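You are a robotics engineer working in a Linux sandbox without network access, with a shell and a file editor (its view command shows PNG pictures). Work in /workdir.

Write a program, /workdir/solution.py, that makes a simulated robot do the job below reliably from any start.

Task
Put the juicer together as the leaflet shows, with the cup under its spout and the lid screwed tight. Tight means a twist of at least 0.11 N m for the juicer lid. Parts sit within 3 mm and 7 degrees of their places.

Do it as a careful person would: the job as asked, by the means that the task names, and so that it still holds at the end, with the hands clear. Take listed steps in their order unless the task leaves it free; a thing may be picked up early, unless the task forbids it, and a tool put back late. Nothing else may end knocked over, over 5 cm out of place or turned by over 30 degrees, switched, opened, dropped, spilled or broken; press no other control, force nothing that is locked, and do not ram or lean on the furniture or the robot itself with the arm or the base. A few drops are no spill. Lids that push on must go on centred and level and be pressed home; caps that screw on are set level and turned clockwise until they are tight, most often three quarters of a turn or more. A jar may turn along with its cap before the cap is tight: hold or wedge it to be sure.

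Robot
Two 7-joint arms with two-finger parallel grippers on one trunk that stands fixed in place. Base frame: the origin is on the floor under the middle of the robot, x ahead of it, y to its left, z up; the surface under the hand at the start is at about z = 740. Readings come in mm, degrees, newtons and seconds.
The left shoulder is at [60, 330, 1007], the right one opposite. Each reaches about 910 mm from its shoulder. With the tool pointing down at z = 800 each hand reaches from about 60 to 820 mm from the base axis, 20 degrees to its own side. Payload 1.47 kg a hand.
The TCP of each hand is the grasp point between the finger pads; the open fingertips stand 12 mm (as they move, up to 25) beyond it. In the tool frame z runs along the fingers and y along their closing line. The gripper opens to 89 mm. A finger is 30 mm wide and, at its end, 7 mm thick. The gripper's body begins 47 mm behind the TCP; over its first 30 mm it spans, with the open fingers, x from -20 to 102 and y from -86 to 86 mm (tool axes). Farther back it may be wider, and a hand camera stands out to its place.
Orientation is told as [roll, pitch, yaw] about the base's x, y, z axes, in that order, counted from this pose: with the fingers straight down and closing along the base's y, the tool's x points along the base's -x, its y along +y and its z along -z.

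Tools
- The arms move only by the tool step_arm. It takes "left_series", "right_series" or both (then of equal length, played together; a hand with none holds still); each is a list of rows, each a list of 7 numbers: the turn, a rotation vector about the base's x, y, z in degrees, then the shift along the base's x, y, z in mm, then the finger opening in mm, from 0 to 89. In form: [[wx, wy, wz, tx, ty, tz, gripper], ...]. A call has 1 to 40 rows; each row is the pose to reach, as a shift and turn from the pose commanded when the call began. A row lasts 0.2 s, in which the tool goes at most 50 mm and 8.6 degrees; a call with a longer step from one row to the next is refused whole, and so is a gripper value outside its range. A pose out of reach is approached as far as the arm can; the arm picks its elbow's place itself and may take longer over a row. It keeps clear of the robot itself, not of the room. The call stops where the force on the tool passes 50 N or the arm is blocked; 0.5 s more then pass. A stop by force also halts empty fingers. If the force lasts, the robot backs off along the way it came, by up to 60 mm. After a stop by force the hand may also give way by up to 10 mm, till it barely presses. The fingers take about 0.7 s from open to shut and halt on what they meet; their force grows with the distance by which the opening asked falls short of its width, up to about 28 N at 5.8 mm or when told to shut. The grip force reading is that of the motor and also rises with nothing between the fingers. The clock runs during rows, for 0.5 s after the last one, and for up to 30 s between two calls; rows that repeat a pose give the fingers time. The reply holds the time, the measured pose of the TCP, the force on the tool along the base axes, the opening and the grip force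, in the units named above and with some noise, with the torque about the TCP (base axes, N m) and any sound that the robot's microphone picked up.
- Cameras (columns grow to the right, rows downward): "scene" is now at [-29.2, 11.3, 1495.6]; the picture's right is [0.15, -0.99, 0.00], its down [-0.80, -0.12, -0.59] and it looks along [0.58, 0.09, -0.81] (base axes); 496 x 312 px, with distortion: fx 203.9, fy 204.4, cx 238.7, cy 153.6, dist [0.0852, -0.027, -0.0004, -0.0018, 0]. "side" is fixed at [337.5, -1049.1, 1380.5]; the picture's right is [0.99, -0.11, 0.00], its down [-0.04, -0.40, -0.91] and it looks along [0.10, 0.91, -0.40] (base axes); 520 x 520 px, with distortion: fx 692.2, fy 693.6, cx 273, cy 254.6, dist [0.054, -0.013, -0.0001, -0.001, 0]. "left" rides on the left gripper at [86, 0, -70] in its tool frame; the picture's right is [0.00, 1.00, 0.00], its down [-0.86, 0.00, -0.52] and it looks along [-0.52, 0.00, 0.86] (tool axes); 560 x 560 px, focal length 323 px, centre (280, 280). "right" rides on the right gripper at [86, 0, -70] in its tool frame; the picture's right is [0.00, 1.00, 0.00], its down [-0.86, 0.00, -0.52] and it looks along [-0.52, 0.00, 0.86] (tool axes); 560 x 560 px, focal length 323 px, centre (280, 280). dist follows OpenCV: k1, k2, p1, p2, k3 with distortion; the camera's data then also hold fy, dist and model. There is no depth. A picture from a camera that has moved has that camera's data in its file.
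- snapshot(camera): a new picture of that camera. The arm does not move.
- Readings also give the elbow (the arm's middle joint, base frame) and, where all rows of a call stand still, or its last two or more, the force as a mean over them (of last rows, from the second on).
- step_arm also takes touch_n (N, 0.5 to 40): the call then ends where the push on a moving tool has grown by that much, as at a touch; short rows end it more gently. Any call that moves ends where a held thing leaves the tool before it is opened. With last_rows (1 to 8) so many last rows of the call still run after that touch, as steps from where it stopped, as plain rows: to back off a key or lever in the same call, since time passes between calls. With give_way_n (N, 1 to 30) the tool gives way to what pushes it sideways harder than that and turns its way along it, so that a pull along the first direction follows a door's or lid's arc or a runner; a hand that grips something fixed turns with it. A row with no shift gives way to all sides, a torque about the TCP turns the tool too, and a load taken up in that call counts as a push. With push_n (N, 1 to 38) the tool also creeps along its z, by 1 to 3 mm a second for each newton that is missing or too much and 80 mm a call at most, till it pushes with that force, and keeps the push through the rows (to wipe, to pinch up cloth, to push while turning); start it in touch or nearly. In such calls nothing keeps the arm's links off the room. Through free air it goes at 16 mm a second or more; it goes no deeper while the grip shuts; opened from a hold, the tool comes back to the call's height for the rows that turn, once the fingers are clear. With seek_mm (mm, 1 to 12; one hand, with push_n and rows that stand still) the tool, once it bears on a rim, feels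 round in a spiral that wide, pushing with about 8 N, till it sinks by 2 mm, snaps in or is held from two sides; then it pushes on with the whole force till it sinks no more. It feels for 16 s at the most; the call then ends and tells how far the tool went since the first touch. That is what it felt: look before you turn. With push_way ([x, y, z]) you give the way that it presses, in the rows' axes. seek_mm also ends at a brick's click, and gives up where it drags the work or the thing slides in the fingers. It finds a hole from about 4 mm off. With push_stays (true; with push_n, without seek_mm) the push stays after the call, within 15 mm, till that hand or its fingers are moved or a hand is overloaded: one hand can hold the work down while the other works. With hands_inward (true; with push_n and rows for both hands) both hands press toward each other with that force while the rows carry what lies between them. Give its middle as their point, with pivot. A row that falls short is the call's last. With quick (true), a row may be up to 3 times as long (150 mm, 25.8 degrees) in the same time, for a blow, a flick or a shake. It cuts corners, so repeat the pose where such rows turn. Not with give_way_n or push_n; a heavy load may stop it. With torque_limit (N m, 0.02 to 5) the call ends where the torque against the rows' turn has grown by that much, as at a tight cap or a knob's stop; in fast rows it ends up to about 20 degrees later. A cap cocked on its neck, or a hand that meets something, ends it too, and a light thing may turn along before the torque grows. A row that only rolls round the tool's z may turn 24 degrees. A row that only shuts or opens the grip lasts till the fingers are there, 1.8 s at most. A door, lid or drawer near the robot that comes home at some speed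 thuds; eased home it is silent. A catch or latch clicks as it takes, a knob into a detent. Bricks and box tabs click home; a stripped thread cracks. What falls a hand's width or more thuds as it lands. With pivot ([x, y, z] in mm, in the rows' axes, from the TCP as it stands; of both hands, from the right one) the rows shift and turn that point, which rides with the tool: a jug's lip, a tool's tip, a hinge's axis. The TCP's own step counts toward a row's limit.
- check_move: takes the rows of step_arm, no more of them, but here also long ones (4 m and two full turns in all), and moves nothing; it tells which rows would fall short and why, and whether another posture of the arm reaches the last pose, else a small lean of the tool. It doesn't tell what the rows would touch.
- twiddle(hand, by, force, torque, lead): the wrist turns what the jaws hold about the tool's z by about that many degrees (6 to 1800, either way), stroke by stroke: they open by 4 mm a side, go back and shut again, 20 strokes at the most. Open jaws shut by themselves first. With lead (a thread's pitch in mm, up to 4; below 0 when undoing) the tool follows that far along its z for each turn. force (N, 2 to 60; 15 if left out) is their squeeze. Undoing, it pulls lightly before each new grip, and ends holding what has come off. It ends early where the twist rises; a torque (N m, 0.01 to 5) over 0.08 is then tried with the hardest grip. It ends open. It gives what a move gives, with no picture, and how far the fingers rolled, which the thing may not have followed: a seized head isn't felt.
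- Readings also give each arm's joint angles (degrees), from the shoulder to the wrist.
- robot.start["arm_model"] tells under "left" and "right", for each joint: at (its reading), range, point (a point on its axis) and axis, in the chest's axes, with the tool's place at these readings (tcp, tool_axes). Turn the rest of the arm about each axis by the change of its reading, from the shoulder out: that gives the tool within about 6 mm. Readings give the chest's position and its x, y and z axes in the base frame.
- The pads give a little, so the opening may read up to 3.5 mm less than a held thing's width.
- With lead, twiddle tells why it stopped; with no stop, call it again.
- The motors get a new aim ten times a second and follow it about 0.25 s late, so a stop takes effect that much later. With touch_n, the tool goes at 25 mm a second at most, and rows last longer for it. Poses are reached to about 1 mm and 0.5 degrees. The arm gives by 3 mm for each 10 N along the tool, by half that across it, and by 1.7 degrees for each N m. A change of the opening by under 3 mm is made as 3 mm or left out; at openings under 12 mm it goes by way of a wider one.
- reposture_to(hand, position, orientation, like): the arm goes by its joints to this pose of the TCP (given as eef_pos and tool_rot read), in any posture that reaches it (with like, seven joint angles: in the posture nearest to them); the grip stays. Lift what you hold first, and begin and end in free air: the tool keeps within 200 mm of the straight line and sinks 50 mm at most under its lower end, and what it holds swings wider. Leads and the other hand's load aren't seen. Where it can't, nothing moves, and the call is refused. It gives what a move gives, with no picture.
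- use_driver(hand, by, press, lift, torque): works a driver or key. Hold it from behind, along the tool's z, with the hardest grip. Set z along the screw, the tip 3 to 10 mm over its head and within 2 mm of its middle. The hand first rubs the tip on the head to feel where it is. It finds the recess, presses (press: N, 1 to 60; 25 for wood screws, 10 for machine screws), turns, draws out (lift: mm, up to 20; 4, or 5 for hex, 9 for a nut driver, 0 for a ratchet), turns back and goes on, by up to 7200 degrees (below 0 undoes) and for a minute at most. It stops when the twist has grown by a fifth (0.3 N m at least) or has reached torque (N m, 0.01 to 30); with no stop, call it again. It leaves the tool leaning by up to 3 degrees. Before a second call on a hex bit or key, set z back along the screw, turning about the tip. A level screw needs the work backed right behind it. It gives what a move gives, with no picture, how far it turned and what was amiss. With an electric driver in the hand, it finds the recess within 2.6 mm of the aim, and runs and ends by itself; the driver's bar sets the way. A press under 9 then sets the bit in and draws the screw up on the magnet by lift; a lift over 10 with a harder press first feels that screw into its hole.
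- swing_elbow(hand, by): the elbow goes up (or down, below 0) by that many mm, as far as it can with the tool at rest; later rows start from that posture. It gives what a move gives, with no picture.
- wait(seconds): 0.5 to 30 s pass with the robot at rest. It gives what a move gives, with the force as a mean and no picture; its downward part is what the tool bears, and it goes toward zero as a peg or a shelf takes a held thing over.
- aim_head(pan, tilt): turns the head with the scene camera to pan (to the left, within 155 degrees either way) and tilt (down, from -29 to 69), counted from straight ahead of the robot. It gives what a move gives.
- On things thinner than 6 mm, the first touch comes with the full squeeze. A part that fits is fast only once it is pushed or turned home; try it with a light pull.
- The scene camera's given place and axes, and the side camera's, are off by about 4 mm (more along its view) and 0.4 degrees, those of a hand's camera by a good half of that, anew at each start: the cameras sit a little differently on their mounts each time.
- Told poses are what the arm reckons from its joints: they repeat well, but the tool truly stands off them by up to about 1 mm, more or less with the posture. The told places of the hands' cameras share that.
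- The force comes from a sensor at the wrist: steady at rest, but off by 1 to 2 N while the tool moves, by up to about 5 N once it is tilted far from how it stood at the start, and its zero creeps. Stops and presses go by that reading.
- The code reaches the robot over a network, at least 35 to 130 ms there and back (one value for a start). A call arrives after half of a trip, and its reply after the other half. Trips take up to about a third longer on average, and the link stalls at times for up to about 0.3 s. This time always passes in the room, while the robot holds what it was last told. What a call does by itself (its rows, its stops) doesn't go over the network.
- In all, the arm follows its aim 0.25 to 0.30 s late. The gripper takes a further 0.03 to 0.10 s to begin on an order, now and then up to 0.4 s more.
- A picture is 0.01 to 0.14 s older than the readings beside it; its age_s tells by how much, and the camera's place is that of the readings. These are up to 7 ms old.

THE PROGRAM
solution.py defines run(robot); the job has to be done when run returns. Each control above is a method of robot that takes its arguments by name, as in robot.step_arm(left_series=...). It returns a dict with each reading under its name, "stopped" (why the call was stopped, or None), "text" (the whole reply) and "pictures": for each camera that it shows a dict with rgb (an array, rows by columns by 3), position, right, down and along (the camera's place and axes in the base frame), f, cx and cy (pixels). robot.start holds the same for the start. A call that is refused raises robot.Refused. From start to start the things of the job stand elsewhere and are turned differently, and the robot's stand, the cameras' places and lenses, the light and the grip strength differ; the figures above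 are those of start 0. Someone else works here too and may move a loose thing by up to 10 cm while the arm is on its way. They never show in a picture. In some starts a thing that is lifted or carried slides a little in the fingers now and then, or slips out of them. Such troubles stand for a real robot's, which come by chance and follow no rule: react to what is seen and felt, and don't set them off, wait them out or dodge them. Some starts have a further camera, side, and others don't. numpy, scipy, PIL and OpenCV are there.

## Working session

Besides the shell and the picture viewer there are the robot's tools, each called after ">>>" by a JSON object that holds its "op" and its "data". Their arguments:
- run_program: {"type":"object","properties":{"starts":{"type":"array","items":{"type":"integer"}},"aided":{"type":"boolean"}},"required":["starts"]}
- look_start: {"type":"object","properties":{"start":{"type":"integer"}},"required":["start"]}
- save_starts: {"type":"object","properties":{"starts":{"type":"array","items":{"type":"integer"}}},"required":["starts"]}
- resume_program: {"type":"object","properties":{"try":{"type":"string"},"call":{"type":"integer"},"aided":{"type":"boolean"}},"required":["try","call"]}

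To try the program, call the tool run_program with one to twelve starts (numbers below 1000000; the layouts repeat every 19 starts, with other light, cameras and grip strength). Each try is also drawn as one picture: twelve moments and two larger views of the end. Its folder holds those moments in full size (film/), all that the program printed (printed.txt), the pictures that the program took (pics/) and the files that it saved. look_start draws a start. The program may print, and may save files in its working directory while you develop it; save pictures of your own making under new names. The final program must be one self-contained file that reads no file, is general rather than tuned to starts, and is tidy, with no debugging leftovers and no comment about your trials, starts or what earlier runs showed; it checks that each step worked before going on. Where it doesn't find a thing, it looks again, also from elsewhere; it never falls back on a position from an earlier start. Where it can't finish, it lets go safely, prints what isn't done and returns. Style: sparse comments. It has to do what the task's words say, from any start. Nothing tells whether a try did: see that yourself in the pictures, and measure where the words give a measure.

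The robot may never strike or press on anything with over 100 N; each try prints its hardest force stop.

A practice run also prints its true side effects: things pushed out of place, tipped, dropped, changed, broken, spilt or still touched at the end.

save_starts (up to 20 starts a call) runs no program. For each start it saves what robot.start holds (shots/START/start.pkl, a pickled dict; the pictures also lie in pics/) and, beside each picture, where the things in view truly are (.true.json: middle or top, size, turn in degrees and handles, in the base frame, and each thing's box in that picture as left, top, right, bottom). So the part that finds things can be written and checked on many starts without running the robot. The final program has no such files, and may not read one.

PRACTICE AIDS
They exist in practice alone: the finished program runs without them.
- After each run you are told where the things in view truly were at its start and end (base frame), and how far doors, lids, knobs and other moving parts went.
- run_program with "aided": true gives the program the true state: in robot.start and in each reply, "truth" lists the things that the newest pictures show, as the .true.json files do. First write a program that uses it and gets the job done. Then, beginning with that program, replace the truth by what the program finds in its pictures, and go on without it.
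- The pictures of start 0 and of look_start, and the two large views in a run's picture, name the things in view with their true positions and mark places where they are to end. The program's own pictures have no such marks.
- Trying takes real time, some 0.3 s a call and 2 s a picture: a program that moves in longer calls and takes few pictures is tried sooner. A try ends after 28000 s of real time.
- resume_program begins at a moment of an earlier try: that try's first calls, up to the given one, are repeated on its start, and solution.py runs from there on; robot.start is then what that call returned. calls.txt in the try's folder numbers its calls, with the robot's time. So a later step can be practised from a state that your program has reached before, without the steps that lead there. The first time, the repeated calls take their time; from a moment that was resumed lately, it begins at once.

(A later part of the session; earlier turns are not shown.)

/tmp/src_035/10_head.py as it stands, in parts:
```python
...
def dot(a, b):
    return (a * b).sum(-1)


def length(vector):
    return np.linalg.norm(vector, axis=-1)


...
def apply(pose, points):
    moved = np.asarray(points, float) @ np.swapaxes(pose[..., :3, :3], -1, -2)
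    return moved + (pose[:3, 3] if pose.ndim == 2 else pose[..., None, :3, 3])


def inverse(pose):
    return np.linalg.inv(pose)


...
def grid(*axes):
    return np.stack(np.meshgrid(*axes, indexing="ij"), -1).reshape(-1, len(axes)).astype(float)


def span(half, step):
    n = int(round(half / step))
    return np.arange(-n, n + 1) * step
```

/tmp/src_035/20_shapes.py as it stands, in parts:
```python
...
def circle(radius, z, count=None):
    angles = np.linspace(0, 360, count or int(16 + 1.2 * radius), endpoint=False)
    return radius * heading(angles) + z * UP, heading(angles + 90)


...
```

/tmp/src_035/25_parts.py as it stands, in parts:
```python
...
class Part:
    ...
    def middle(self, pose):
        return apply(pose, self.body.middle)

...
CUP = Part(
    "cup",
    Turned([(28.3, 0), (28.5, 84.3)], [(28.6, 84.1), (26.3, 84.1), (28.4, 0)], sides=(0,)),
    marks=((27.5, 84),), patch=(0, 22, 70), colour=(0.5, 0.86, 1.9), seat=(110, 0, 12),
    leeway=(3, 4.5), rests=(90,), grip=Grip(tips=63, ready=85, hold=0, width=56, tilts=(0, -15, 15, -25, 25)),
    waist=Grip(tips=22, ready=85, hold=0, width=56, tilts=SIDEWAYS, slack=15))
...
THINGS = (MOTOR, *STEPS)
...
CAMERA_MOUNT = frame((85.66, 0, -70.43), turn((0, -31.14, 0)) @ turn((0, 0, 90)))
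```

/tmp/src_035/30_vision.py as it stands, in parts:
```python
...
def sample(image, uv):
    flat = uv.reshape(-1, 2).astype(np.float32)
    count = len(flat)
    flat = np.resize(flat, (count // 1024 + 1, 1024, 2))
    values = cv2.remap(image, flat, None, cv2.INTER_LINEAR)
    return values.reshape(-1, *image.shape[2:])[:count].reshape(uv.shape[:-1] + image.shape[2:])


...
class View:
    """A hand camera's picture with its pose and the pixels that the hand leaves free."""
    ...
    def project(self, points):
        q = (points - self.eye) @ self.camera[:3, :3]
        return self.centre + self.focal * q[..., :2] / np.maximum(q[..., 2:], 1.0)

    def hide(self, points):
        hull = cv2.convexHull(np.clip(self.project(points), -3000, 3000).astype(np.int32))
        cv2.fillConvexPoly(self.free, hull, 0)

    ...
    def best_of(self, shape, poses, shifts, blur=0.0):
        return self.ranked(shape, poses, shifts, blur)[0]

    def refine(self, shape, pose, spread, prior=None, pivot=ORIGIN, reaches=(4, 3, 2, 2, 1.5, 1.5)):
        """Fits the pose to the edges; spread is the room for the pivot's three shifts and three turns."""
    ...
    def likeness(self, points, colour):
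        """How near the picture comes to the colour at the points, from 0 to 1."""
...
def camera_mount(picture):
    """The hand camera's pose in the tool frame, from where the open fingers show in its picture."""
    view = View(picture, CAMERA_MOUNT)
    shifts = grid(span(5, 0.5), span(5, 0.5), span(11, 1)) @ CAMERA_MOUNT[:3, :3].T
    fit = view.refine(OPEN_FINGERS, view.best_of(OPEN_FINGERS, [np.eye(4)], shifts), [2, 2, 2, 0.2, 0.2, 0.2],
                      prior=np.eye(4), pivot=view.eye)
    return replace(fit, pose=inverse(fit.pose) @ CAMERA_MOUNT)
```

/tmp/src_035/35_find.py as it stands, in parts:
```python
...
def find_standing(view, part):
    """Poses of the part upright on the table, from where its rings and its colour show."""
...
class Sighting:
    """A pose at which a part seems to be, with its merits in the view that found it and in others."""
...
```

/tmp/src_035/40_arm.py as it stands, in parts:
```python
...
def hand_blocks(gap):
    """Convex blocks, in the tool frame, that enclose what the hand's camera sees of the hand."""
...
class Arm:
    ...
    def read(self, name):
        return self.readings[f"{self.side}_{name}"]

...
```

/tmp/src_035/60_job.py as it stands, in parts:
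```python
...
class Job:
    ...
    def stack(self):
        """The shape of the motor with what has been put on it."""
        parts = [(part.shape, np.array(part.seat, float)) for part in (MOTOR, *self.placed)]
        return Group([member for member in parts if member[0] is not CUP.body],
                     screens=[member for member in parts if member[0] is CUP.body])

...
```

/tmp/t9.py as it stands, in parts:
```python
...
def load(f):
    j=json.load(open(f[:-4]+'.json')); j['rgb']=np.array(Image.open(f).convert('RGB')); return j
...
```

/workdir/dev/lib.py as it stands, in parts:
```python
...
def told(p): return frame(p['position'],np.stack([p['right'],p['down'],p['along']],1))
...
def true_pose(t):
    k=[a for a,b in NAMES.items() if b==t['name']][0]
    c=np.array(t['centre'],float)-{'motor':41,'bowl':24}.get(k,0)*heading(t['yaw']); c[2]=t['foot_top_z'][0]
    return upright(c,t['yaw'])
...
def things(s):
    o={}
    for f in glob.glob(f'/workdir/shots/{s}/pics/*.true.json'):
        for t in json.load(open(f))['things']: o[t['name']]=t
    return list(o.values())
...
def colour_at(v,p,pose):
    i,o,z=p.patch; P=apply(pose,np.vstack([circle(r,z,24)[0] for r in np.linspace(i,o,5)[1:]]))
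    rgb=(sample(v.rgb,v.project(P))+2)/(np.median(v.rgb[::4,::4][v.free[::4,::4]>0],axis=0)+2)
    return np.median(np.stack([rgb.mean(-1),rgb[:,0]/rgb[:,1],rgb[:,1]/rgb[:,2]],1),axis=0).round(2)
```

View /tmp/ends.png

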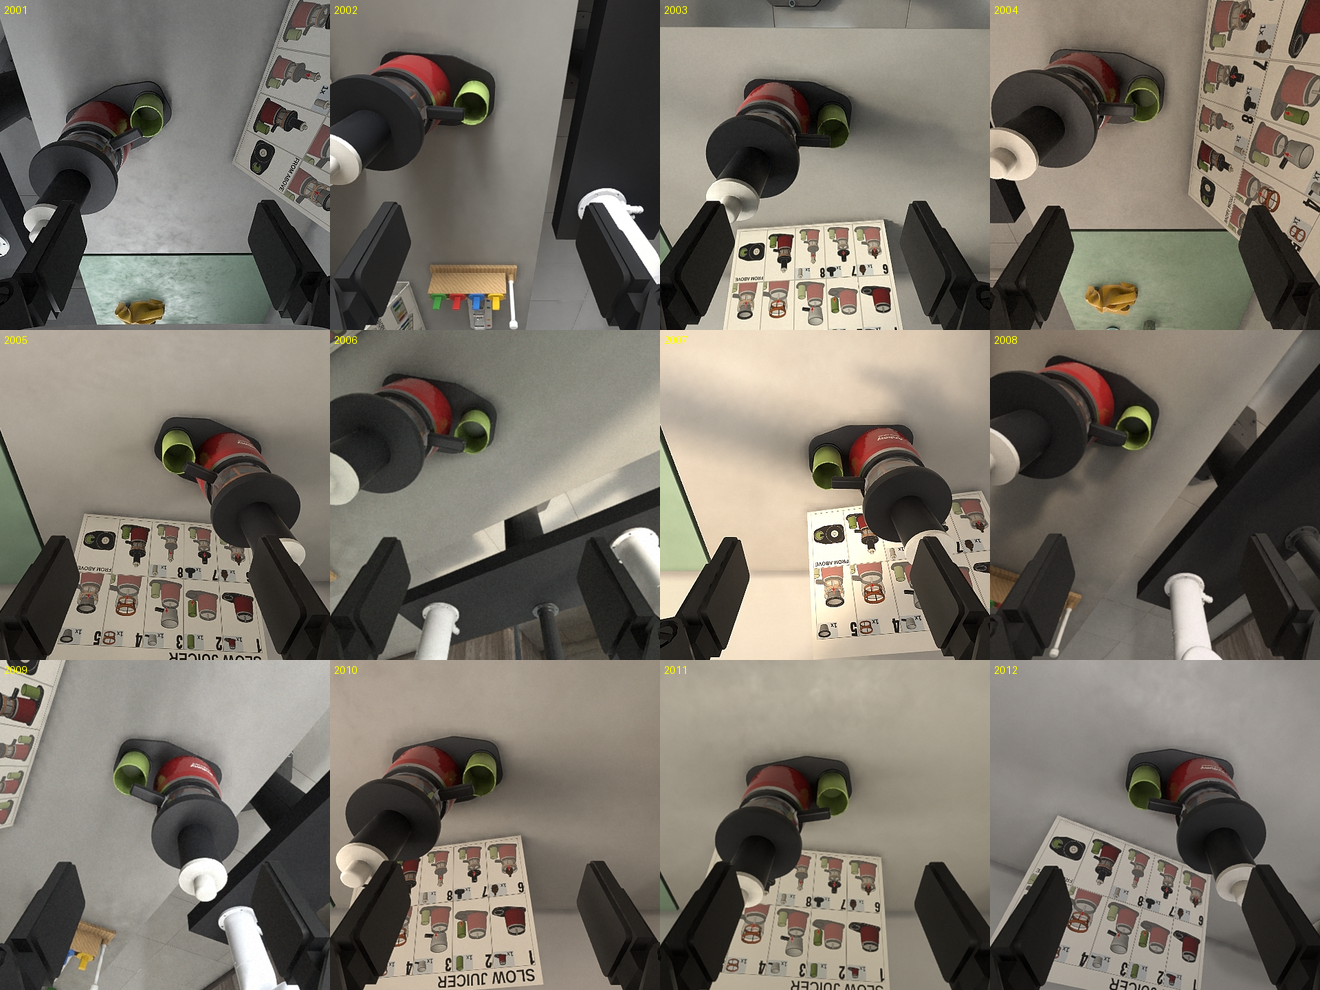

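```bash
cd /workdir && cat dev/sheet.py; ls runs/035_start2003 | head; ls runs/035_start2003/pics | grep png | tr '\n' ' '; cat runs/035_start2003/printed.txt; cat dev/hooks.py; cat dev/ev.sh
```

```text
import sys,glob
from PIL import Image,ImageDraw
fs=sorted(glob.glob(f'/workdir/runs/{sys.argv[1]}/pics/*.png'),key=lambda f:int(f.split('/')[-1].split('_')[0]))[int(sys.argv[2]):int(sys.argv[3])]; W=190; n=8
m=Image.new('RGB',(W*n,W*((len(fs)+n-1)//n)))
for i,f in enumerate(fs):
    im=Image.open(f).convert('RGB').resize((W,W),Image.LANCZOS); ImageDraw.Draw(im).text((4,4),f.split('/')[-1][:-4],fill=(255,255,0)); m.paste(im,(i%n*W,i//n*W))
m.save('/tmp/a.png')
calls.txt
film
film.png
pics
printed.txt
solution.py
000_left.png 000_right.png 000_scene.png 000_side.png 010_left.png 014_left.png 019_left.png 023_left.png 030_right.png 037_left.png 044_left.png 047_left.png 054_left.png 059_left.png 065_left.png 073_left.png 079_left.png 083_left.png 090_left.png 095_left.png 105_left.png 113_left.png 120_left.png 123_left.png 130_left.png 135_left.png 143_left.png 150_right.png 153_right.png 160_right.png 164_right.png 172_right.png 182_left.png 185_left.png 196_left.png 201_left.png 205_left.png 210_left.png 213_left.png 219_left.png 225_left.png 240_left.png 243_left.png 249_left.png 257_left.png 263_left.png 267_left.png 276_right.png 279_right.png 285_right.png 290_right.png 305_right.png 308_right.png 314_right.png 321_right.png 327_right.png 332_left.png 337_left.png 340_left.png 346_left.png 350_left.png 357_left.png 366_right.png 369_right.png 375_right.png 379_right.png 389_right.png 393_right.png 396_right.png 402_right.png 406_right.png 414_right.png 419_right.png Setback: the auger slipped out of the fingers.
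Setback: the auger slipped out of the fingers.
Setback: the auger slipped out of the fingers.
The juicer is assembled and its lid is tight.


# ======== development hooks ========
import pickle, time as _time, traceback
_N = dict(motor='juicer motor', cup='juice cup', bowl='juicer bowl', cage='wiper cage', sieve='juicer sieve', auger='juicer auger', lid='juicer lid', pusher='food pusher')
_G = dict(truth={}, n=0, tag='', fit=None, job=None, calls=0)
def _true(name):
    t = _G['truth'].get(_N[name])
    if t is None: return None
    c = np.array(t['centre'], float) - {'motor': 41, 'bowl': 24}.get(name, 0) * heading(t['yaw'])
    return c, t
def _err(part, pose):
    r = _true(part.name)
    if r is None or pose is None: return ''
    c, t = r; h = t['size'][2] if t['tilt'] == 0 else part.body.height
    e = apply(pose, (0, 0, h / 2)) - c
    return f"err {e.round(1)} lean {lean(pose):.1f}/{t['tilt']}" + (f" dyaw {wrap(bearing(pose[:3,0])-t['yaw']):.1f}" if part.key else '')
def _say(*a): print(f"[{_G['calls']} {_G['job'].arms['left'].readings['time_s']:.0f}s]", *a, file=open('log.txt', 'a'))
_call = Arm.call
def call(self, control, **kw):
    _G['calls'] += 1
    try: rep = _call(self, control, **kw)
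    except Trouble as t:
        _say('  ** CALL', control, t, 'at', self.pose[:3, 3]); raise
    for t in rep.get('truth') or []:
        if t['name'] not in _N.values(): continue
        old = _G['truth'].get(t['name']); held = [a.hold and _N[a.hold.part.name] for a in _G['job'].arms.values()]
        if old and t['name'] not in held and (np.linalg.norm(np.subtract(old['centre'], t['centre'])) > 3.5 or abs(old['tilt'] - t['tilt']) > 4):
            _say('  ** TRUTH MOVED', t['name'], old['centre'], '->', t['centre'], 'tilt', t['tilt'], 'during', control, _G['tag'], self.side[0], self.pose[:3, 3].round())
        _G['truth'][t['name']] = t
    extra = [l[:260] for l in rep.get('text', '').split('\n') if not l.startswith(('left', 'right', 'chest', 'head', 'time', 'stops so far'))]
    if control == 'snapshot':
        _G['n'] += 1; p = rep['pictures'][self.side]; j = _G['job']
        pickle.dump(dict(pic=p, cam=self.side, truth=dict(_G['truth']), rep={k: v for k, v in self.readings.items() if k not in ('pictures', 'arm_model')}, mount=self.mount, aim=self.aim, load=self.hold and self.hold.part.name, held=self.hold and self.hold.tool,
                         where={k.name: v for k, v in j.where.items()}, placed=[k.name for k in j.placed], places=j.places), open(f"snap_{_G['n']:03d}_{_G['tag']}.pkl", 'wb'))
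    elif extra or control in ('reposture_to',) or 'push_n' in kw:
        _say('   ', control, self.side[0], self.pose[:3, 3], 'F', self.read('force'), 'j', np.round(self.read('joint angles')), extra)
    return rep
Arm.call = call
_refine = View.refine
def refine(*a, **k):
    f = _refine(*a, **k); _G['fit'] = f; return f
View.refine = refine
_best = best_fit
def best_fit(fits):
    f = _G['fit'] = _best(fits); return f
def _sup(): return f"#{_G['n']} sup {_G['fit'].support:.2f}/{_G['fit'].count}"
def _wrap(cls, name, before=None, after=None):
    inner = getattr(cls, name)
    def outer(self, *a, **k):
        if before: before(self, *a)
        try: r = inner(self, *a, **k)
        except Trouble as t:
            if not getattr(t, 'told', 0): _say('  !! TROUBLE in', name, t, _sup()); t.told = 1
            raise
        if after: after(self, r, *a)
        return r
    setattr(cls, name, outer)
def _tag(t): _G['tag'] = t
_wrap(Job, 'sort_out', None, lambda s, r, x, v: len(r) < 3 and _G.get('sorted') != _G['n'] and (_G.update(sorted=_G['n']), _say('    sorted', f"#{_G['n']}", [f'{p.name} {x.rating(v):.2f} {x.middle.round()} {lean(x.pose):.0f}' for p, x in r.items()])))
_wrap(Job, 'survey', lambda s, w, *a: _tag('survey' if len(w) > 1 else 'search_' + w[0].name), lambda s, r, w, *a: [_say('survey' if len(w) > 1 else '  ** FOUND', f"#{_G['n']}", p.name, p in s.where and p.middle(s.where[p]).round(), _err(p, s.where.get(p))) for p in w])
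def _pk(s, side, h):
    t = s.where[h.part] @ h.tool; p = Posture(side, t); _tag('pick_' + h.part.name)
    _say('PICK', h.part.name, side, f"yaw {wrap(bearing(t[:3,0])+180):.0f} tilt {180-lean(t):.0f} beta {180-lean(h.tool):.0f} room {p.headroom:.0f} j", np.round(p.joints))
_wrap(Job, 'pick', _pk)
_wrap(Job, 'locate', None, lambda s, r, v, p: _say('  locate', _sup(), _err(p, r)))
_wrap(Job, 'locate_stack', None, lambda s, r, v: _say('  stack', _sup(), _err(MOTOR, s.where[MOTOR])))
_wrap(Job, 'check_hold', None, lambda s, r, a, v: _say('  hold', _sup(), 'in hand', inverse(a.hold.tool)[:3, 3].round(1), 'gap', a.read('finger_gap'), _err(a.hold.part, a.pose @ inverse(a.hold.tool)), 'j', np.round(a.read('joint angles'))))
_wrap(Job, 'insert', lambda s, a: _tag('insert_' + a.hold.part.name), lambda s, r, a: _say('  inserted', (a.pose @ inverse(a.hold.tool) - s.seat(a.hold.part))[:3, 3].round(1), 'F', a.read('force')))
_wrap(Job, 'check_seat', lambda s, a, p, *x: _tag('check_' + p.name), lambda s, r, a, p, *x: _say('  seated' if r else '  !! NOT SEATED', _sup(), (s.where[p] - s.seat(p))[:3, 3].round(1), _err(p, s.where[p]), 'TRUE', _true(p.name) and (_true(p.name)[0] - apply(upright(_true('motor')[0] * [1, 1, 0], _true('motor')[1]['yaw']), p.seat))[:2].round(1), _true(p.name) and _true(p.name)[1]['foot_top_z']))
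_wrap(Job, 'set_down', lambda s, a, spot: (_tag('down_' + a.hold.part.name), _say('SET DOWN', spot[:2, 3])))
_wrap(Job, 'attempt')
_wrap(Job, 'recover', lambda s, p: (_tag('recover_' + p.name), _say('RECOVER', p.name, s.working.hold and 'held', s.working.pose[:3, 3])))
_init = Job.__init__
def init(self, robot):
    _init(self, robot); _G.update(job=self, truth={t['name']: t for t in robot.start.get('truth') or []}, n=0, calls=0)
Job.__init__ = init
_run = run
def run(robot):
    t = _time.time(); np.set_printoptions(suppress=True, linewidth=200)
    _run(robot); print('real', round(_time.time() - t), 'cpu', round(_time.process_time()))
#!/bin/sh
for d in "$@"; do echo "=== $d"; grep -E "\*\*|!!|SET DOWN" $d/log.txt | grep -v -E "TRUTH MOVED wiper cage.*pick_cage|TROUBLE.*(slipped|practice)" | sed 's/  */ /g; s/\.0\b//g; s/juicer //; s/step_arm //' | cut -c1-${W:-190}; done
```

```bash
cd /workdir && python dev/sheet.py 035_start2003 32 64 && cp /tmp/a.png /tmp/a2003.png; ls runs/035_start2008/pics | grep -c png; python dev/sheet.py 035_start2008 36 76 && cp /tmp/a.png /tmp/a2008.png
```

```text
93
```

View /tmp/a2003.png

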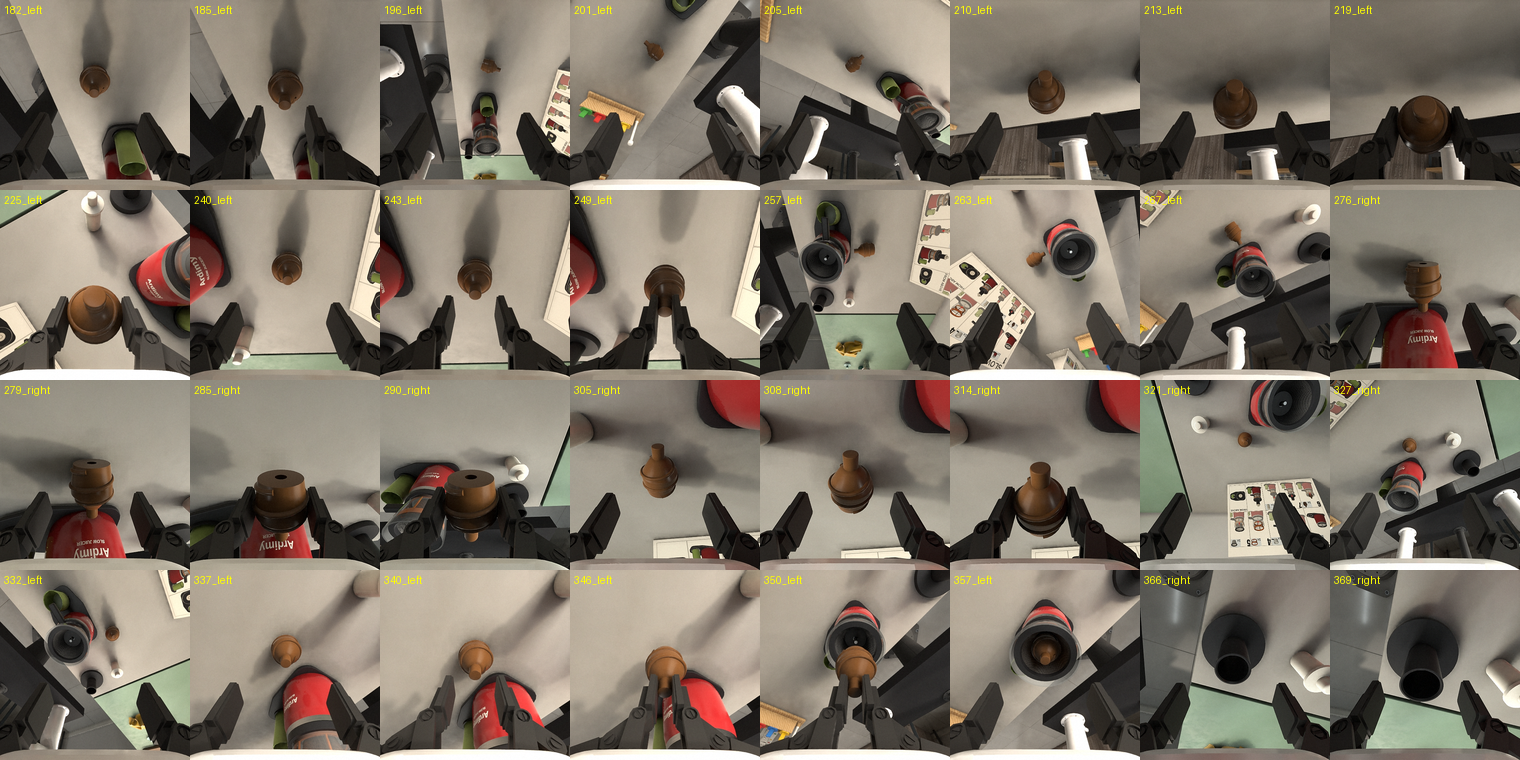

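```bash
cd /workdir && for d in runs/02[2-9]_* runs/03*; do s=$(grep -h "slipped" $d/printed.txt 2>/dev/null | sed 's/Setback: the //; s/ slipped.*//' | tr '\n' ' '); [ -n "$s" ] && echo "$(basename $d): $s"; done; ls -d runs/02[2-9]_* runs/03* | wc -l
```

```text
022_start11: lid 
022_start13: auger auger 
022_start17: bowl 
022_start18: cup 
022_start8: bowl lid 
022_start9: auger 
023_start13: bowl 
023_start8: cup 
024_start1: cup auger pusher pusher 
024_start13: auger 
024_start5: pusher 
024_start8: bowl auger pusher 
025_start7: bowl 
025_start9: bowl 
026_start116: auger pusher 
026_start119: auger lid 
026_start123: auger 
027_start124: bowl auger lid 
027_start130: cup 
028_start0: bowl 
028_start1: bowl 
028_start2: bowl 
029_start1: auger auger lid 
029_start13: auger 
030_start11: cup auger 
030_start14: pusher 
030_start18: auger 
030_start2: pusher 
031_start205: bowl 
031_start207: bowl lid 
032_start210: pusher pusher 
032_start213: bowl lid 
033_start1002: auger auger auger 
033_start1009: cup bowl 
033_start1010: bowl auger 
035_start2003: auger auger auger 
035_start2005: bowl auger auger 
035_start2008: auger auger auger lid 
035_start2009: cup 
035_start2011: bowl 
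118
```

View /tmp/a2008.png

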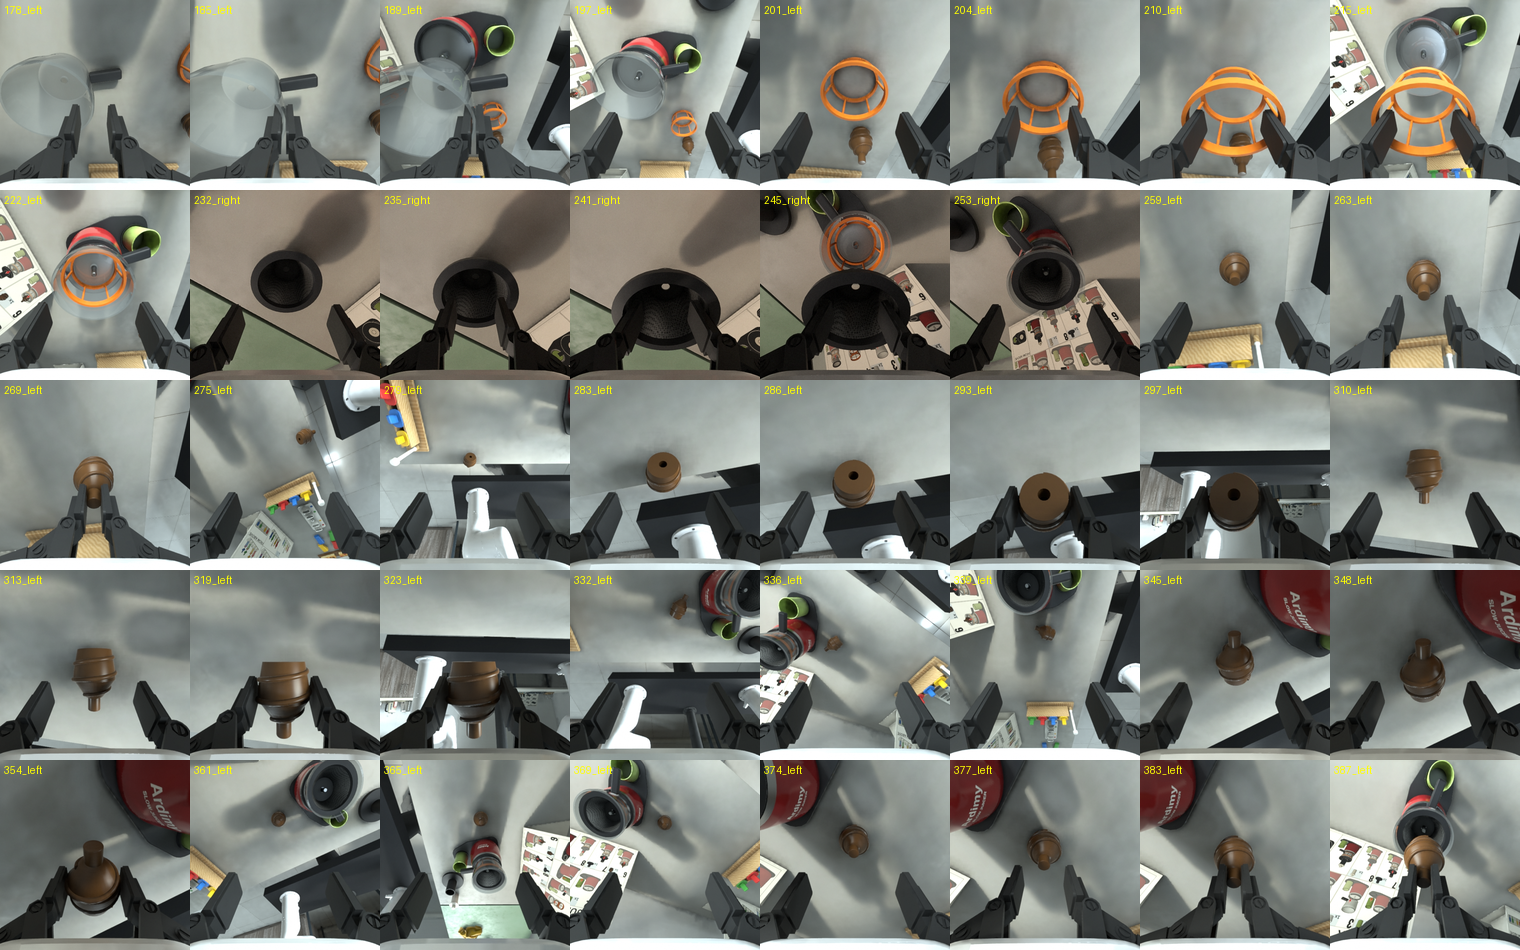

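```bash
cd /workdir && python dev/sheet.py 035_start2008 4 36
```

```text
(no output)
```

View /tmp/a.png

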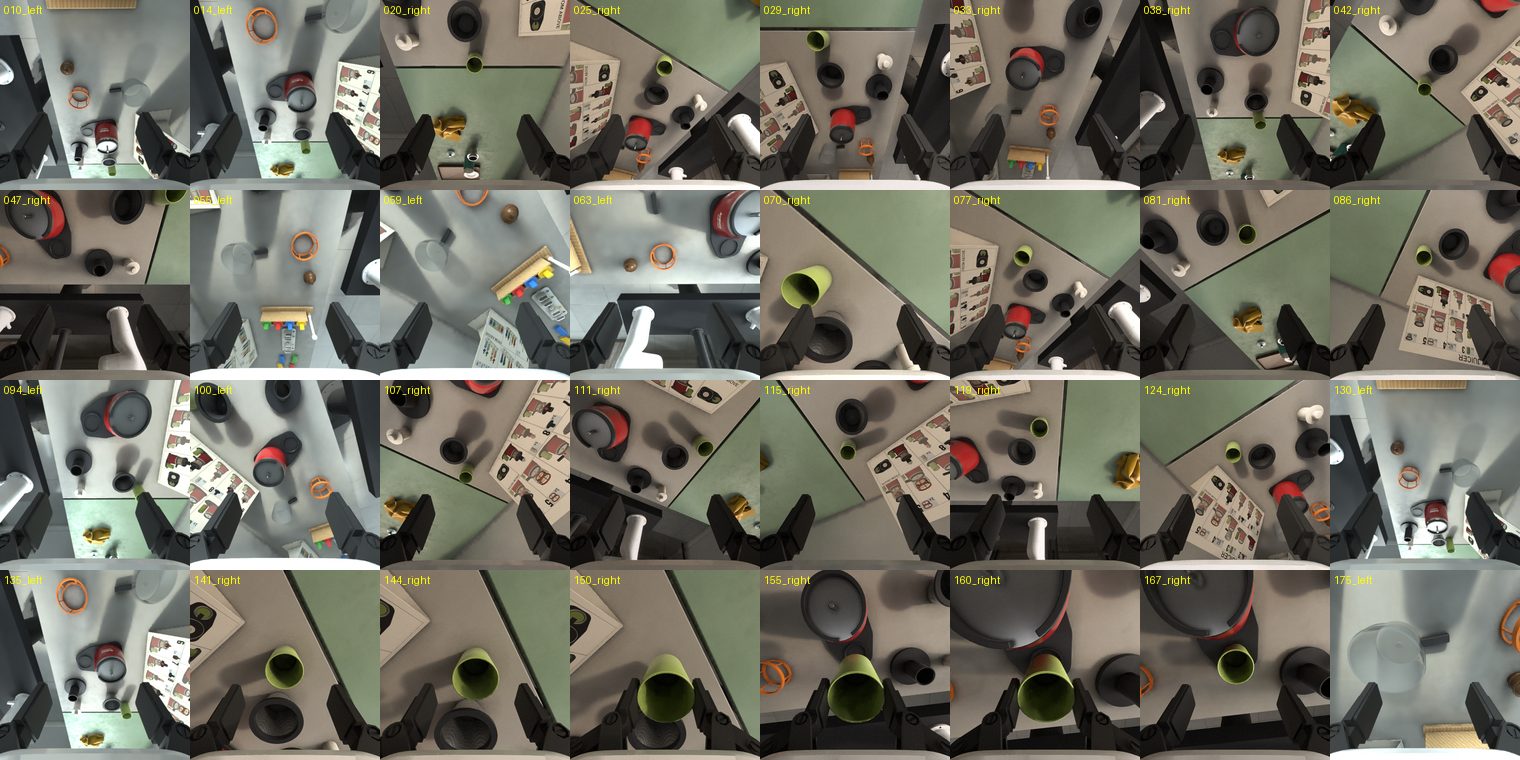

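```bash
cd /workdir && cat > /tmp/t20.py <<'E'
exec(open('/workdir/dev/lib.py').read())
from PIL import Image
np.set_printoptions(precision=2,suppress=True,linewidth=200)
def pic(run,name):
    j=json.load(open(f'/workdir/runs/{run}/pics/{name}.json')); j['rgb']=np.array(Image.open(f'/workdir/runs/{run}/pics/{name}.png').convert('RGB')); return j
_mounts={}
def runview(run,name,gap=88.8):
    h=name.split('_')[1]
    if (run,h) not in _mounts: _mounts[run,h]=camera_mount(pic(run,'000_'+h))
    p=pic(run,name); T=told(p)@inverse(CAMERA_MOUNT); v=View(p,T@_mounts[run,h].pose); v.name=name
    for b in hand_blocks(gap): v.hide(apply(T,b))
    return v
def names(run): return sorted((os.path.basename(f)[:-4] for f in glob.glob(f'/workdir/runs/{run}/pics/*.png') if 'left' in f or 'right' in f),key=lambda n:int(n.split('_')[0]))
if __name__=='__main__':
    run='035_start2008'
    for n in names(run)[:27]:
        v=runview(run,n)
        S=[Sighting(v,CUP,p) for p in find_standing(v,CUP)]
        S=[s for s in S if length((s.middle-(602,-413,782))[:2])<110]
        if not S: print(n,'-'); continue
        s=max(S,key=lambda s:s.own); f=v.refine(CUP.body,s.pose,[2,2,2,1,1,1],pivot=CUP.body.middle)
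        print(n,s.middle.round(),'own %.2f sup %.2f'%(s.own,f.support),colour_at(v,CUP,f.pose),'table',np.median(v.rgb[::4,::4][v.free[::4,::4]>0],axis=0))
E
python /tmp/t20.py
```

```text
000_left -
000_right [ 552. -381.  782.] own 0.22 sup 0.29 [0.54 0.91 1.6 ] table [122. 117. 100.]
010_left [ 594. -337.  783.] own 0.24 sup 0.49 [0.87 0.93 1.09] table [130. 134. 129.]
014_left [ 606. -421.  781.] own 0.43 sup 0.57 [0.51 0.79 1.9 ] table [138. 139. 132.]
020_right [ 601. -414.  782.] own 0.29 sup 0.72 [0.18 0.9  2.22] table [124. 129. 106.]
025_right [ 603. -413.  782.] own 0.37 sup 0.68 [0.2  0.88 2.01] table [129. 126. 104.]
029_right [ 603. -414.  782.] own 0.38 sup 0.81 [0.17 0.81 2.64] table [113. 107.  90.]
033_right -
038_right [ 601. -410.  783.] own 0.31 sup 0.55 [0.26 0.78 3.18] table [118. 111.  97.]
042_right [ 596. -410.  782.] own 0.22 sup 0.59 [0.15 0.82 2.92] table [131. 129. 109.]
047_right [ 592. -375.  782.] own 0.17 sup 0.28 [0.74 0.87 1.51] table [86. 76. 69.]
055_left -
059_left -
063_left -
070_right [ 659. -360.  784.] own 0.42 sup 0.87 [0.13 0.9  2.27] table [142. 142. 115.]
077_right [ 660. -359.  782.] own 0.34 sup 0.72 [0.12 0.88 2.31] table [126. 122. 101.]
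081_right [ 657. -359.  782.] own 0.32 sup 0.71 [0.15 0.92 1.94] table [115. 122.  98.]
086_right [ 659. -361.  782.] own 0.37 sup 0.75 [0.15 0.86 2.4 ] table [120. 117.  98.]
094_left [ 630. -324.  782.] own 0.19 sup 0.26 [0.61 0.89 1.55] table [153. 159. 150.]
100_left -
107_right [ 655. -337.  782.] own 0.24 sup 0.34 [0.51 0.93 1.65] table [137. 130. 112.]
111_right [ 665. -325.  782.] own 0.21 sup 0.30 [0.57 0.91 1.51] table [114. 104.  92.]
115_right [ 658. -361.  782.] own 0.32 sup 0.76 [0.14 0.83 2.53] table [122. 119. 101.]
119_right [ 659. -360.  783.] own 0.37 sup 0.86 [0.22 0.89 1.63] table [123. 121. 101.]
124_right [ 660. -360.  782.] own 0.37 sup 0.70 [0.15 0.85 2.29] table [121. 115.  97.]
130_left [ 657. -341.  782.] own 0.32 sup 0.37 [0.75 0.87 1.7 ] table [138. 142. 136.]
135_left [ 666. -364.  782.] own 0.57 sup 0.69 [0.48 0.81 1.97] table [150. 151. 144.]
```

```bash
cd /workdir && cat > /tmp/t21.py <<'E'
import runpy,sys; globals().update(runpy.run_path('/tmp/t20.py',run_name='x'))
k=int(sys.argv[1])
runs=[os.path.basename(d) for d in sorted(glob.glob('/workdir/runs/03[1235]_*'))][k::2]
out={}
for run in runs:
    s=int(run.split('start')[1]); truth={a:true_pose(t) for a,b in NAMES.items() for t in things(s%19) if t['name']==b}
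    vs=[]
    for n in names(run):
        if not n.startswith('000') and pic(run,n)['position'][2]<1150: break
        vs.append(runview(run,n))
    rows=[]
    for v in vs:
        for p in THINGS:
            if p.name not in truth: continue
            t=truth[p.name]
            if sample(v.free,v.project(apply(t,p.body.cloud))).mean()<.8: continue
            po=v.best_of(p.shape,[t],grid(span(8,1),span(8,1),[0]))
            f=v.refine(p.shape,po,[2,2,1,0,0,2]); f=v.refine(p.shape,f.pose,[2,2,2,1,1,1],pivot=p.body.middle)
            i,o,z=p.patch; P=apply(f.pose,np.vstack([circle(r,z,24)[0] for r in np.linspace(i,o,5)[1:]]))
            rows.append(dict(view=v.name,part=p.name,sup=f.support,pose=f.pose,rgb=sample(v.rgb,v.project(P)),table=np.median(v.rgb[::4,::4][v.free[::4,::4]>0],axis=0),merit=f.support*v.likeness(P,p.colour).mean()**.5))
    out[run]=rows
    print(run,len(vs),' '.join('%s %.2f'%(p.name,sum(sorted(r['merit'] for r in rows if r['part']==p.name)[-3:])/3) for p in THINGS),flush=True)
pickle.dump(out,open(f'/tmp/col{k}.pkl','wb'))
E
ls shots | tr '\n' ' '; (python /tmp/t21.py 0 > /tmp/o0 2>&1 & python /tmp/t21.py 1 > /tmp/o1 2>&1; wait); sort /tmp/o0 /tmp/o1
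```

```text
0 1 10 11 12 13 14 15 16 17 18 19 2 20 21 22 23 24 25 26 27 28 29 3 30 31 32 33 34 35 36 37 38 39 4 40 41 42 43 44 45 46 47 48 49 5 50 51 52 53 54 55 56 57 58 6 7 8 9 031_start200 16 motor 0.71 cup 0.46 bowl 0.48 cage 0.68 sieve 0.86 auger 0.71 lid 0.71 pusher 0.69
031_start201 5 motor 0.43 cup 0.43 bowl 0.62 cage 0.67 sieve 0.85 auger 0.54 lid 0.41 pusher 0.45
031_start202 5 motor 0.22 cup 0.58 bowl 0.45 cage 0.48 sieve 0.55 auger 0.78 lid 0.44 pusher 0.70
031_start203 5 motor 0.47 cup 0.22 bowl 0.64 cage 0.42 sieve 0.74 auger 0.49 lid 0.45 pusher 0.68
031_start204 6 motor 0.71 cup 0.52 bowl 0.42 cage 0.57 sieve 0.75 auger 0.53 lid 0.60 pusher 0.76
031_start205 6 motor 0.66 cup 0.58 bowl 0.64 cage 0.45 sieve 0.85 auger 0.66 lid 0.24 pusher 0.76
031_start206 6 motor 0.65 cup 0.50 bowl 0.55 cage 0.60 sieve 0.82 auger 0.66 lid 0.63 pusher 0.73
031_start207 5 motor 0.47 cup 0.52 bowl 0.49 cage 0.71 sieve 0.79 auger 0.74 lid 0.60 pusher 0.22
031_start208 5 motor 0.64 cup 0.56 bowl 0.55 cage 0.67 sieve 0.75 auger 0.52 lid 0.35 pusher 0.70
031_start209 6 motor 0.76 cup 0.53 bowl 0.66 cage 0.73 sieve 0.80 auger 0.70 lid 0.61 pusher 0.72
032_start210 5 motor 0.74 cup 0.37 bowl 0.44 cage 0.64 sieve 0.81 auger 0.76 lid 0.44 pusher 0.73
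032_start211 7 motor 0.68 cup 0.50 bowl 0.58 cage 0.72 sieve 0.83 auger 0.70 lid 0.51 pusher 0.61
032_start212 11 motor 0.73 cup 0.49 bowl 0.58 cage 0.73 sieve 0.78 auger 0.76 lid 0.73 pusher 0.69
032_start213 6 motor 0.65 cup 0.47 bowl 0.66 cage 0.76 sieve 0.86 auger 0.54 lid 0.63 pusher 0.71
032_start214 6 motor 0.65 cup 0.56 bowl 0.53 cage 0.59 sieve 0.77 auger 0.71 lid 0.52 pusher 0.72
032_start215 5 motor 0.69 cup 0.61 bowl 0.41 cage 0.68 sieve 0.57 auger 0.81 lid 0.65 pusher 0.52
032_start216 5 motor 0.69 cup 0.55 bowl 0.59 cage 0.48 sieve 0.82 auger 0.24 lid 0.54 pusher 0.74
032_start217 5 motor 0.76 cup 0.48 bowl 0.63 cage 0.73 sieve 0.78 auger 0.81 lid 0.67 pusher 0.72
032_start218 6 motor 0.75 cup 0.48 bowl 0.66 cage 0.65 sieve 0.80 auger 0.55 lid 0.63 pusher 0.68
033_start1001 6 motor 0.69 cup 0.49 bowl 0.41 cage 0.57 sieve 0.85 auger 0.52 lid 0.48 pusher 0.75
033_start1002 7 motor 0.66 cup 0.54 bowl 0.56 cage 0.64 sieve 0.80 auger 0.48 lid 0.65 pusher 0.62
033_start1003 7 motor 0.63 cup 0.48 bowl 0.48 cage 0.54 sieve 0.80 auger 0.67 lid 0.65 pusher 0.66
033_start1004 4 motor 0.68 cup 0.60 bowl 0.41 cage 0.49 sieve 0.57 auger 0.50 lid 0.27 pusher 0.52
033_start1005 5 motor 0.44 cup 0.55 bowl 0.51 cage 0.60 sieve 0.83 auger 0.76 lid 0.63 pusher 0.49
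033_start1006 7 motor 0.69 cup 0.57 bowl 0.55 cage 0.69 sieve 0.83 auger 0.63 lid 0.59 pusher 0.75
033_start1007 6 motor 0.44 cup 0.49 bowl 0.58 cage 0.71 sieve 0.83 auger 0.66 lid 0.64 pusher 0.48
033_start1008 6 motor 0.63 cup 0.54 bowl 0.42 cage 0.69 sieve 0.84 auger 0.76 lid 0.67 pusher 0.71
033_start1009 5 motor 0.50 cup 0.50 bowl 0.65 cage 0.48 sieve 0.75 auger 0.82 lid 0.64 pusher 0.70
033_start1010 6 motor 0.69 cup 0.59 bowl 0.55 cage 0.68 sieve 0.75 auger 0.75 lid 0.62 pusher 0.72
033_start1011 6 motor 0.67 cup 0.53 bowl 0.63 cage 0.55 sieve 0.84 auger 0.57 lid 0.63 pusher 0.72
033_start1012 5 motor 0.69 cup 0.56 bowl 0.38 cage 0.42 sieve 0.78 auger 0.59 lid 0.32 pusher 0.62
035_start2001 5 motor 0.59 cup 0.41 bowl 0.58 cage 0.69 sieve 0.78 auger 0.74 lid 0.51 pusher 0.48
035_start2002 6 motor 0.66 cup 0.49 bowl 0.56 cage 0.38 sieve 0.67 auger 0.45 lid 0.57 pusher 0.63
035_start2003 8 motor 0.74 cup 0.49 bowl 0.53 cage 0.59 sieve 0.77 auger 0.75 lid 0.59 pusher 0.63
035_start2004 5 motor 0.72 cup 0.36 bowl 0.64 cage 0.43 sieve 0.70 auger 0.52 lid 0.57 pusher 0.68
035_start2005 7 motor 0.45 cup 0.50 bowl 0.60 cage 0.64 sieve 0.84 auger 0.77 lid 0.68 pusher 0.71
035_start2006 6 motor 0.23 cup 0.53 bowl 0.59 cage 0.78 sieve 0.81 auger 0.79 lid 0.62 pusher 0.68
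035_start2007 6 motor 0.68 cup 0.51 bowl 0.45 cage 0.47 sieve 0.85 auger 0.76 lid 0.65 pusher 0.73
035_start2008 14 motor 0.71 cup 0.39 bowl 0.53 cage 0.63 sieve 0.79 auger 0.70 lid 0.56 pusher 0.69
035_start2009 5 motor 0.63 cup 0.57 bowl 0.59 cage 0.69 sieve 0.78 auger 0.80 lid 0.53 pusher 0.64
035_start2010 5 motor 0.63 cup 0.57 bowl 0.59 cage 0.49 sieve 0.63 auger 0.51 lid 0.39 pusher 0.72
035_start2011 4 motor 0.40 cup 0.52 bowl 0.60 cage 0.42 sieve 0.57 auger 0.24 lid 0.23 pusher 0.51
035_start2012 6 motor 0.48 cup 0.64 bowl 0.64 cage 0.68 sieve 0.56 auger 0.83 lid 0.67 pusher 0.73
```

```bash
cd /workdir && cat > /tmp/t22.py <<'E'
exec(open('/workdir/dev/lib.py').read())
np.set_printoptions(precision=2,suppress=True,linewidth=200)
D={**pickle.load(open('/tmp/col0.pkl','rb')),**pickle.load(open('/tmp/col1.pkl','rb'))}
for p in THINGS:
    R=[r for rows in D.values() for r in rows if r['part']==p.name and r['sup']>.45]
    def seen(r):
        rgb=(r['rgb']+2)/(r['table']+2); return np.stack([rgb.mean(-1),rgb[:,0]/rgb[:,1],rgb[:,1]/rgb[:,2]],1)
    M=np.array([np.median(seen(r),axis=0) for r in R]); sup=np.array([r['sup'] for r in R]); like=np.array([r['merit'] for r in R])/sup
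    print(p.name,len(R),p.colour,'sup',np.percentile(sup,[5,25,50,75]),'colour factor',np.percentile(like,[1,5,25,50,75]))
    print(np.percentile(M,[1,5,25,50,75,95,99],axis=0).T)
E
python /tmp/t22.py
```

```text
motor 155 (0.47, 0.99, 0.94) sup [0.7  0.75 0.79 0.82] colour factor [0.44 0.68 0.79 0.87 0.91]
[[0.31 0.33 0.36 0.4  0.52 0.81 1.08]
 [0.94 0.95 0.97 0.99 1.01 1.04 1.06]
 [0.89 0.91 0.93 0.94 0.95 0.97 0.98]]
cup 156 (0.5, 0.86, 1.9) sup [0.52 0.62 0.69 0.75] colour factor [0.38 0.49 0.62 0.75 0.84]
[[0.15 0.22 0.3  0.35 0.39 0.69 0.74]
 [0.78 0.8  0.83 0.86 0.88 0.92 0.96]
 [1.25 1.4  1.72 2.   2.17 2.58 2.97]]
bowl 131 (0.82, 0.96, 0.98) sup [0.49 0.55 0.61 0.66] colour factor [0.79 0.91 0.95 0.97 0.98]
[[0.73 0.77 0.81 0.85 0.91 0.99 1.07]
 [0.95 0.95 0.96 0.97 0.97 0.99 1.01]
 [0.92 0.96 0.97 0.98 0.98 1.   1.01]]
cage 149 (1.05, 1.6, 1.55) sup [0.56 0.67 0.74 0.8 ] colour factor [0.6  0.67 0.81 0.89 0.92]
[[0.82 0.87 0.97 1.04 1.12 1.25 1.29]
 [1.4  1.46 1.54 1.61 1.68 1.73 1.77]
 [1.31 1.37 1.47 1.64 1.73 1.93 2.16]]
sieve 172 (0.42, 1.0, 0.94) sup [0.73 0.81 0.86 0.91] colour factor [0.28 0.57 0.86 0.92 0.95]
[[0.32 0.33 0.36 0.41 0.51 0.83 1.23]
 [0.95 0.96 0.99 1.01 1.04 1.07 1.09]
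 [0.85 0.89 0.91 0.93 0.95 0.98 0.99]]
auger 140 (0.47, 1.38, 1.4) sup [0.67 0.77 0.82 0.88] colour factor [0.78 0.82 0.86 0.89 0.92]
[[0.37 0.38 0.43 0.47 0.54 0.64 0.67]
 [1.27 1.29 1.34 1.36 1.39 1.47 1.54]
 [1.24 1.28 1.34 1.38 1.44 1.52 1.62]]
lid 156 (0.5, 1.0, 0.93) sup [0.59 0.67 0.72 0.77] colour factor [0.43 0.61 0.77 0.85 0.88]
[[0.31 0.34 0.41 0.48 0.58 0.83 1.24]
 [0.93 0.95 0.98 1.   1.03 1.06 1.07]
 [0.86 0.88 0.91 0.94 0.95 0.98 0.99]]
pusher 164 (1.5, 1.02, 0.98) sup [0.66 0.71 0.75 0.78] colour factor [0.77 0.83 0.89 0.92 0.95]
[[1.09 1.36 1.47 1.59 1.73 1.87 2.02]
 [0.95 0.97 1.   1.02 1.05 1.08 1.09]
 [0.92 0.93 0.96 0.98 0.99 1.01 1.02]]
```

```bash
cd /workdir && cat > /tmp/t23.py <<'E'
exec(open('/workdir/dev/lib.py').read())
np.set_printoptions(precision=2,suppress=True,linewidth=200)
D={**pickle.load(open('/tmp/col0.pkl','rb')),**pickle.load(open('/tmp/col1.pkl','rb'))}
def factor(r,colour,a,b):
    rgb=(r['rgb']+2)/(r['table']+2); seen=np.stack([rgb.mean(-1),rgb[:,0]/rgb[:,1],rgb[:,1]/rgb[:,2]],1)
    vivid=length(np.log(colour[1:])); off=np.log(seen/colour)/[.4+a*vivid,.17,.25+b*vivid]
    return np.exp(-.5*dot(off,off)).mean()**.5
R=[r for rows in D.values() for r in rows if r['part']=='cup' and r['sup']>.45]
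R8=[r for r in D['035_start2008'] if r['part']=='cup' and r['sup']>.45]
def fake(c): return dict(rgb=np.array([[c[0]*c[1],c[0],c[0]/c[2]]])*120-2,table=np.array([118,118,118]))
for colour,a,b in (((.5,.86,1.9),.5,0),((.35,.86,2.),.5,0),((.4,.86,2.),.8,0),((.4,.86,2.),.8,.1),((.38,.86,2.05),.7,.1),((.38,.86,2.1),.7,.05)):
    f=np.array([factor(r,colour,a,b) for r in R])
    print(colour,a,b,np.percentile(f,[1,5,25,50,75]),'2008',np.array([factor(r,colour,a,b) for r in R8]),'table %.2f dark %.2f mat %.2f wall %.2f'%tuple(factor(fake(c),colour,a,b) for c in ((1,1,1),(.4,1,.95),(.9,.86,1.3),(.85,.84,1.9))))
E
python /tmp/t23.py
```

```text
(0.5, 0.86, 1.9) 0.5 0 [0.38 0.49 0.63 0.75 0.84] 2008 [0.76 0.4  0.54 0.47 0.48 0.31] table 0.13 dark 0.12 mat 0.51 wall 0.96
(0.35, 0.86, 2.0) 0.5 0 [0.44 0.56 0.69 0.77 0.85] 2008 [0.69 0.53 0.64 0.6  0.46 0.37] table 0.07 dark 0.09 mat 0.36 wall 0.82
(0.4, 0.86, 2.0) 0.8 0 [0.46 0.57 0.7  0.8  0.86] 2008 [0.74 0.55 0.66 0.62 0.48 0.4 ] table 0.10 dark 0.09 mat 0.42 wall 0.92
(0.4, 0.86, 2.0) 0.8 0.1 [0.54 0.64 0.76 0.84 0.9 ] 2008 [0.79 0.61 0.71 0.67 0.56 0.48] table 0.20 dark 0.21 mat 0.56 wall 0.92
(0.38, 0.86, 2.05) 0.7 0.1 [0.54 0.65 0.75 0.82 0.89] 2008 [0.77 0.62 0.71 0.69 0.56 0.5 ] table 0.18 dark 0.20 mat 0.52 wall 0.89
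(0.38, 0.86, 2.1) 0.7 0.05 [0.51 0.62 0.73 0.81 0.87] 2008 [0.75 0.6  0.69 0.69 0.53 0.48] table 0.12 dark 0.12 mat 0.43 wall 0.88
```

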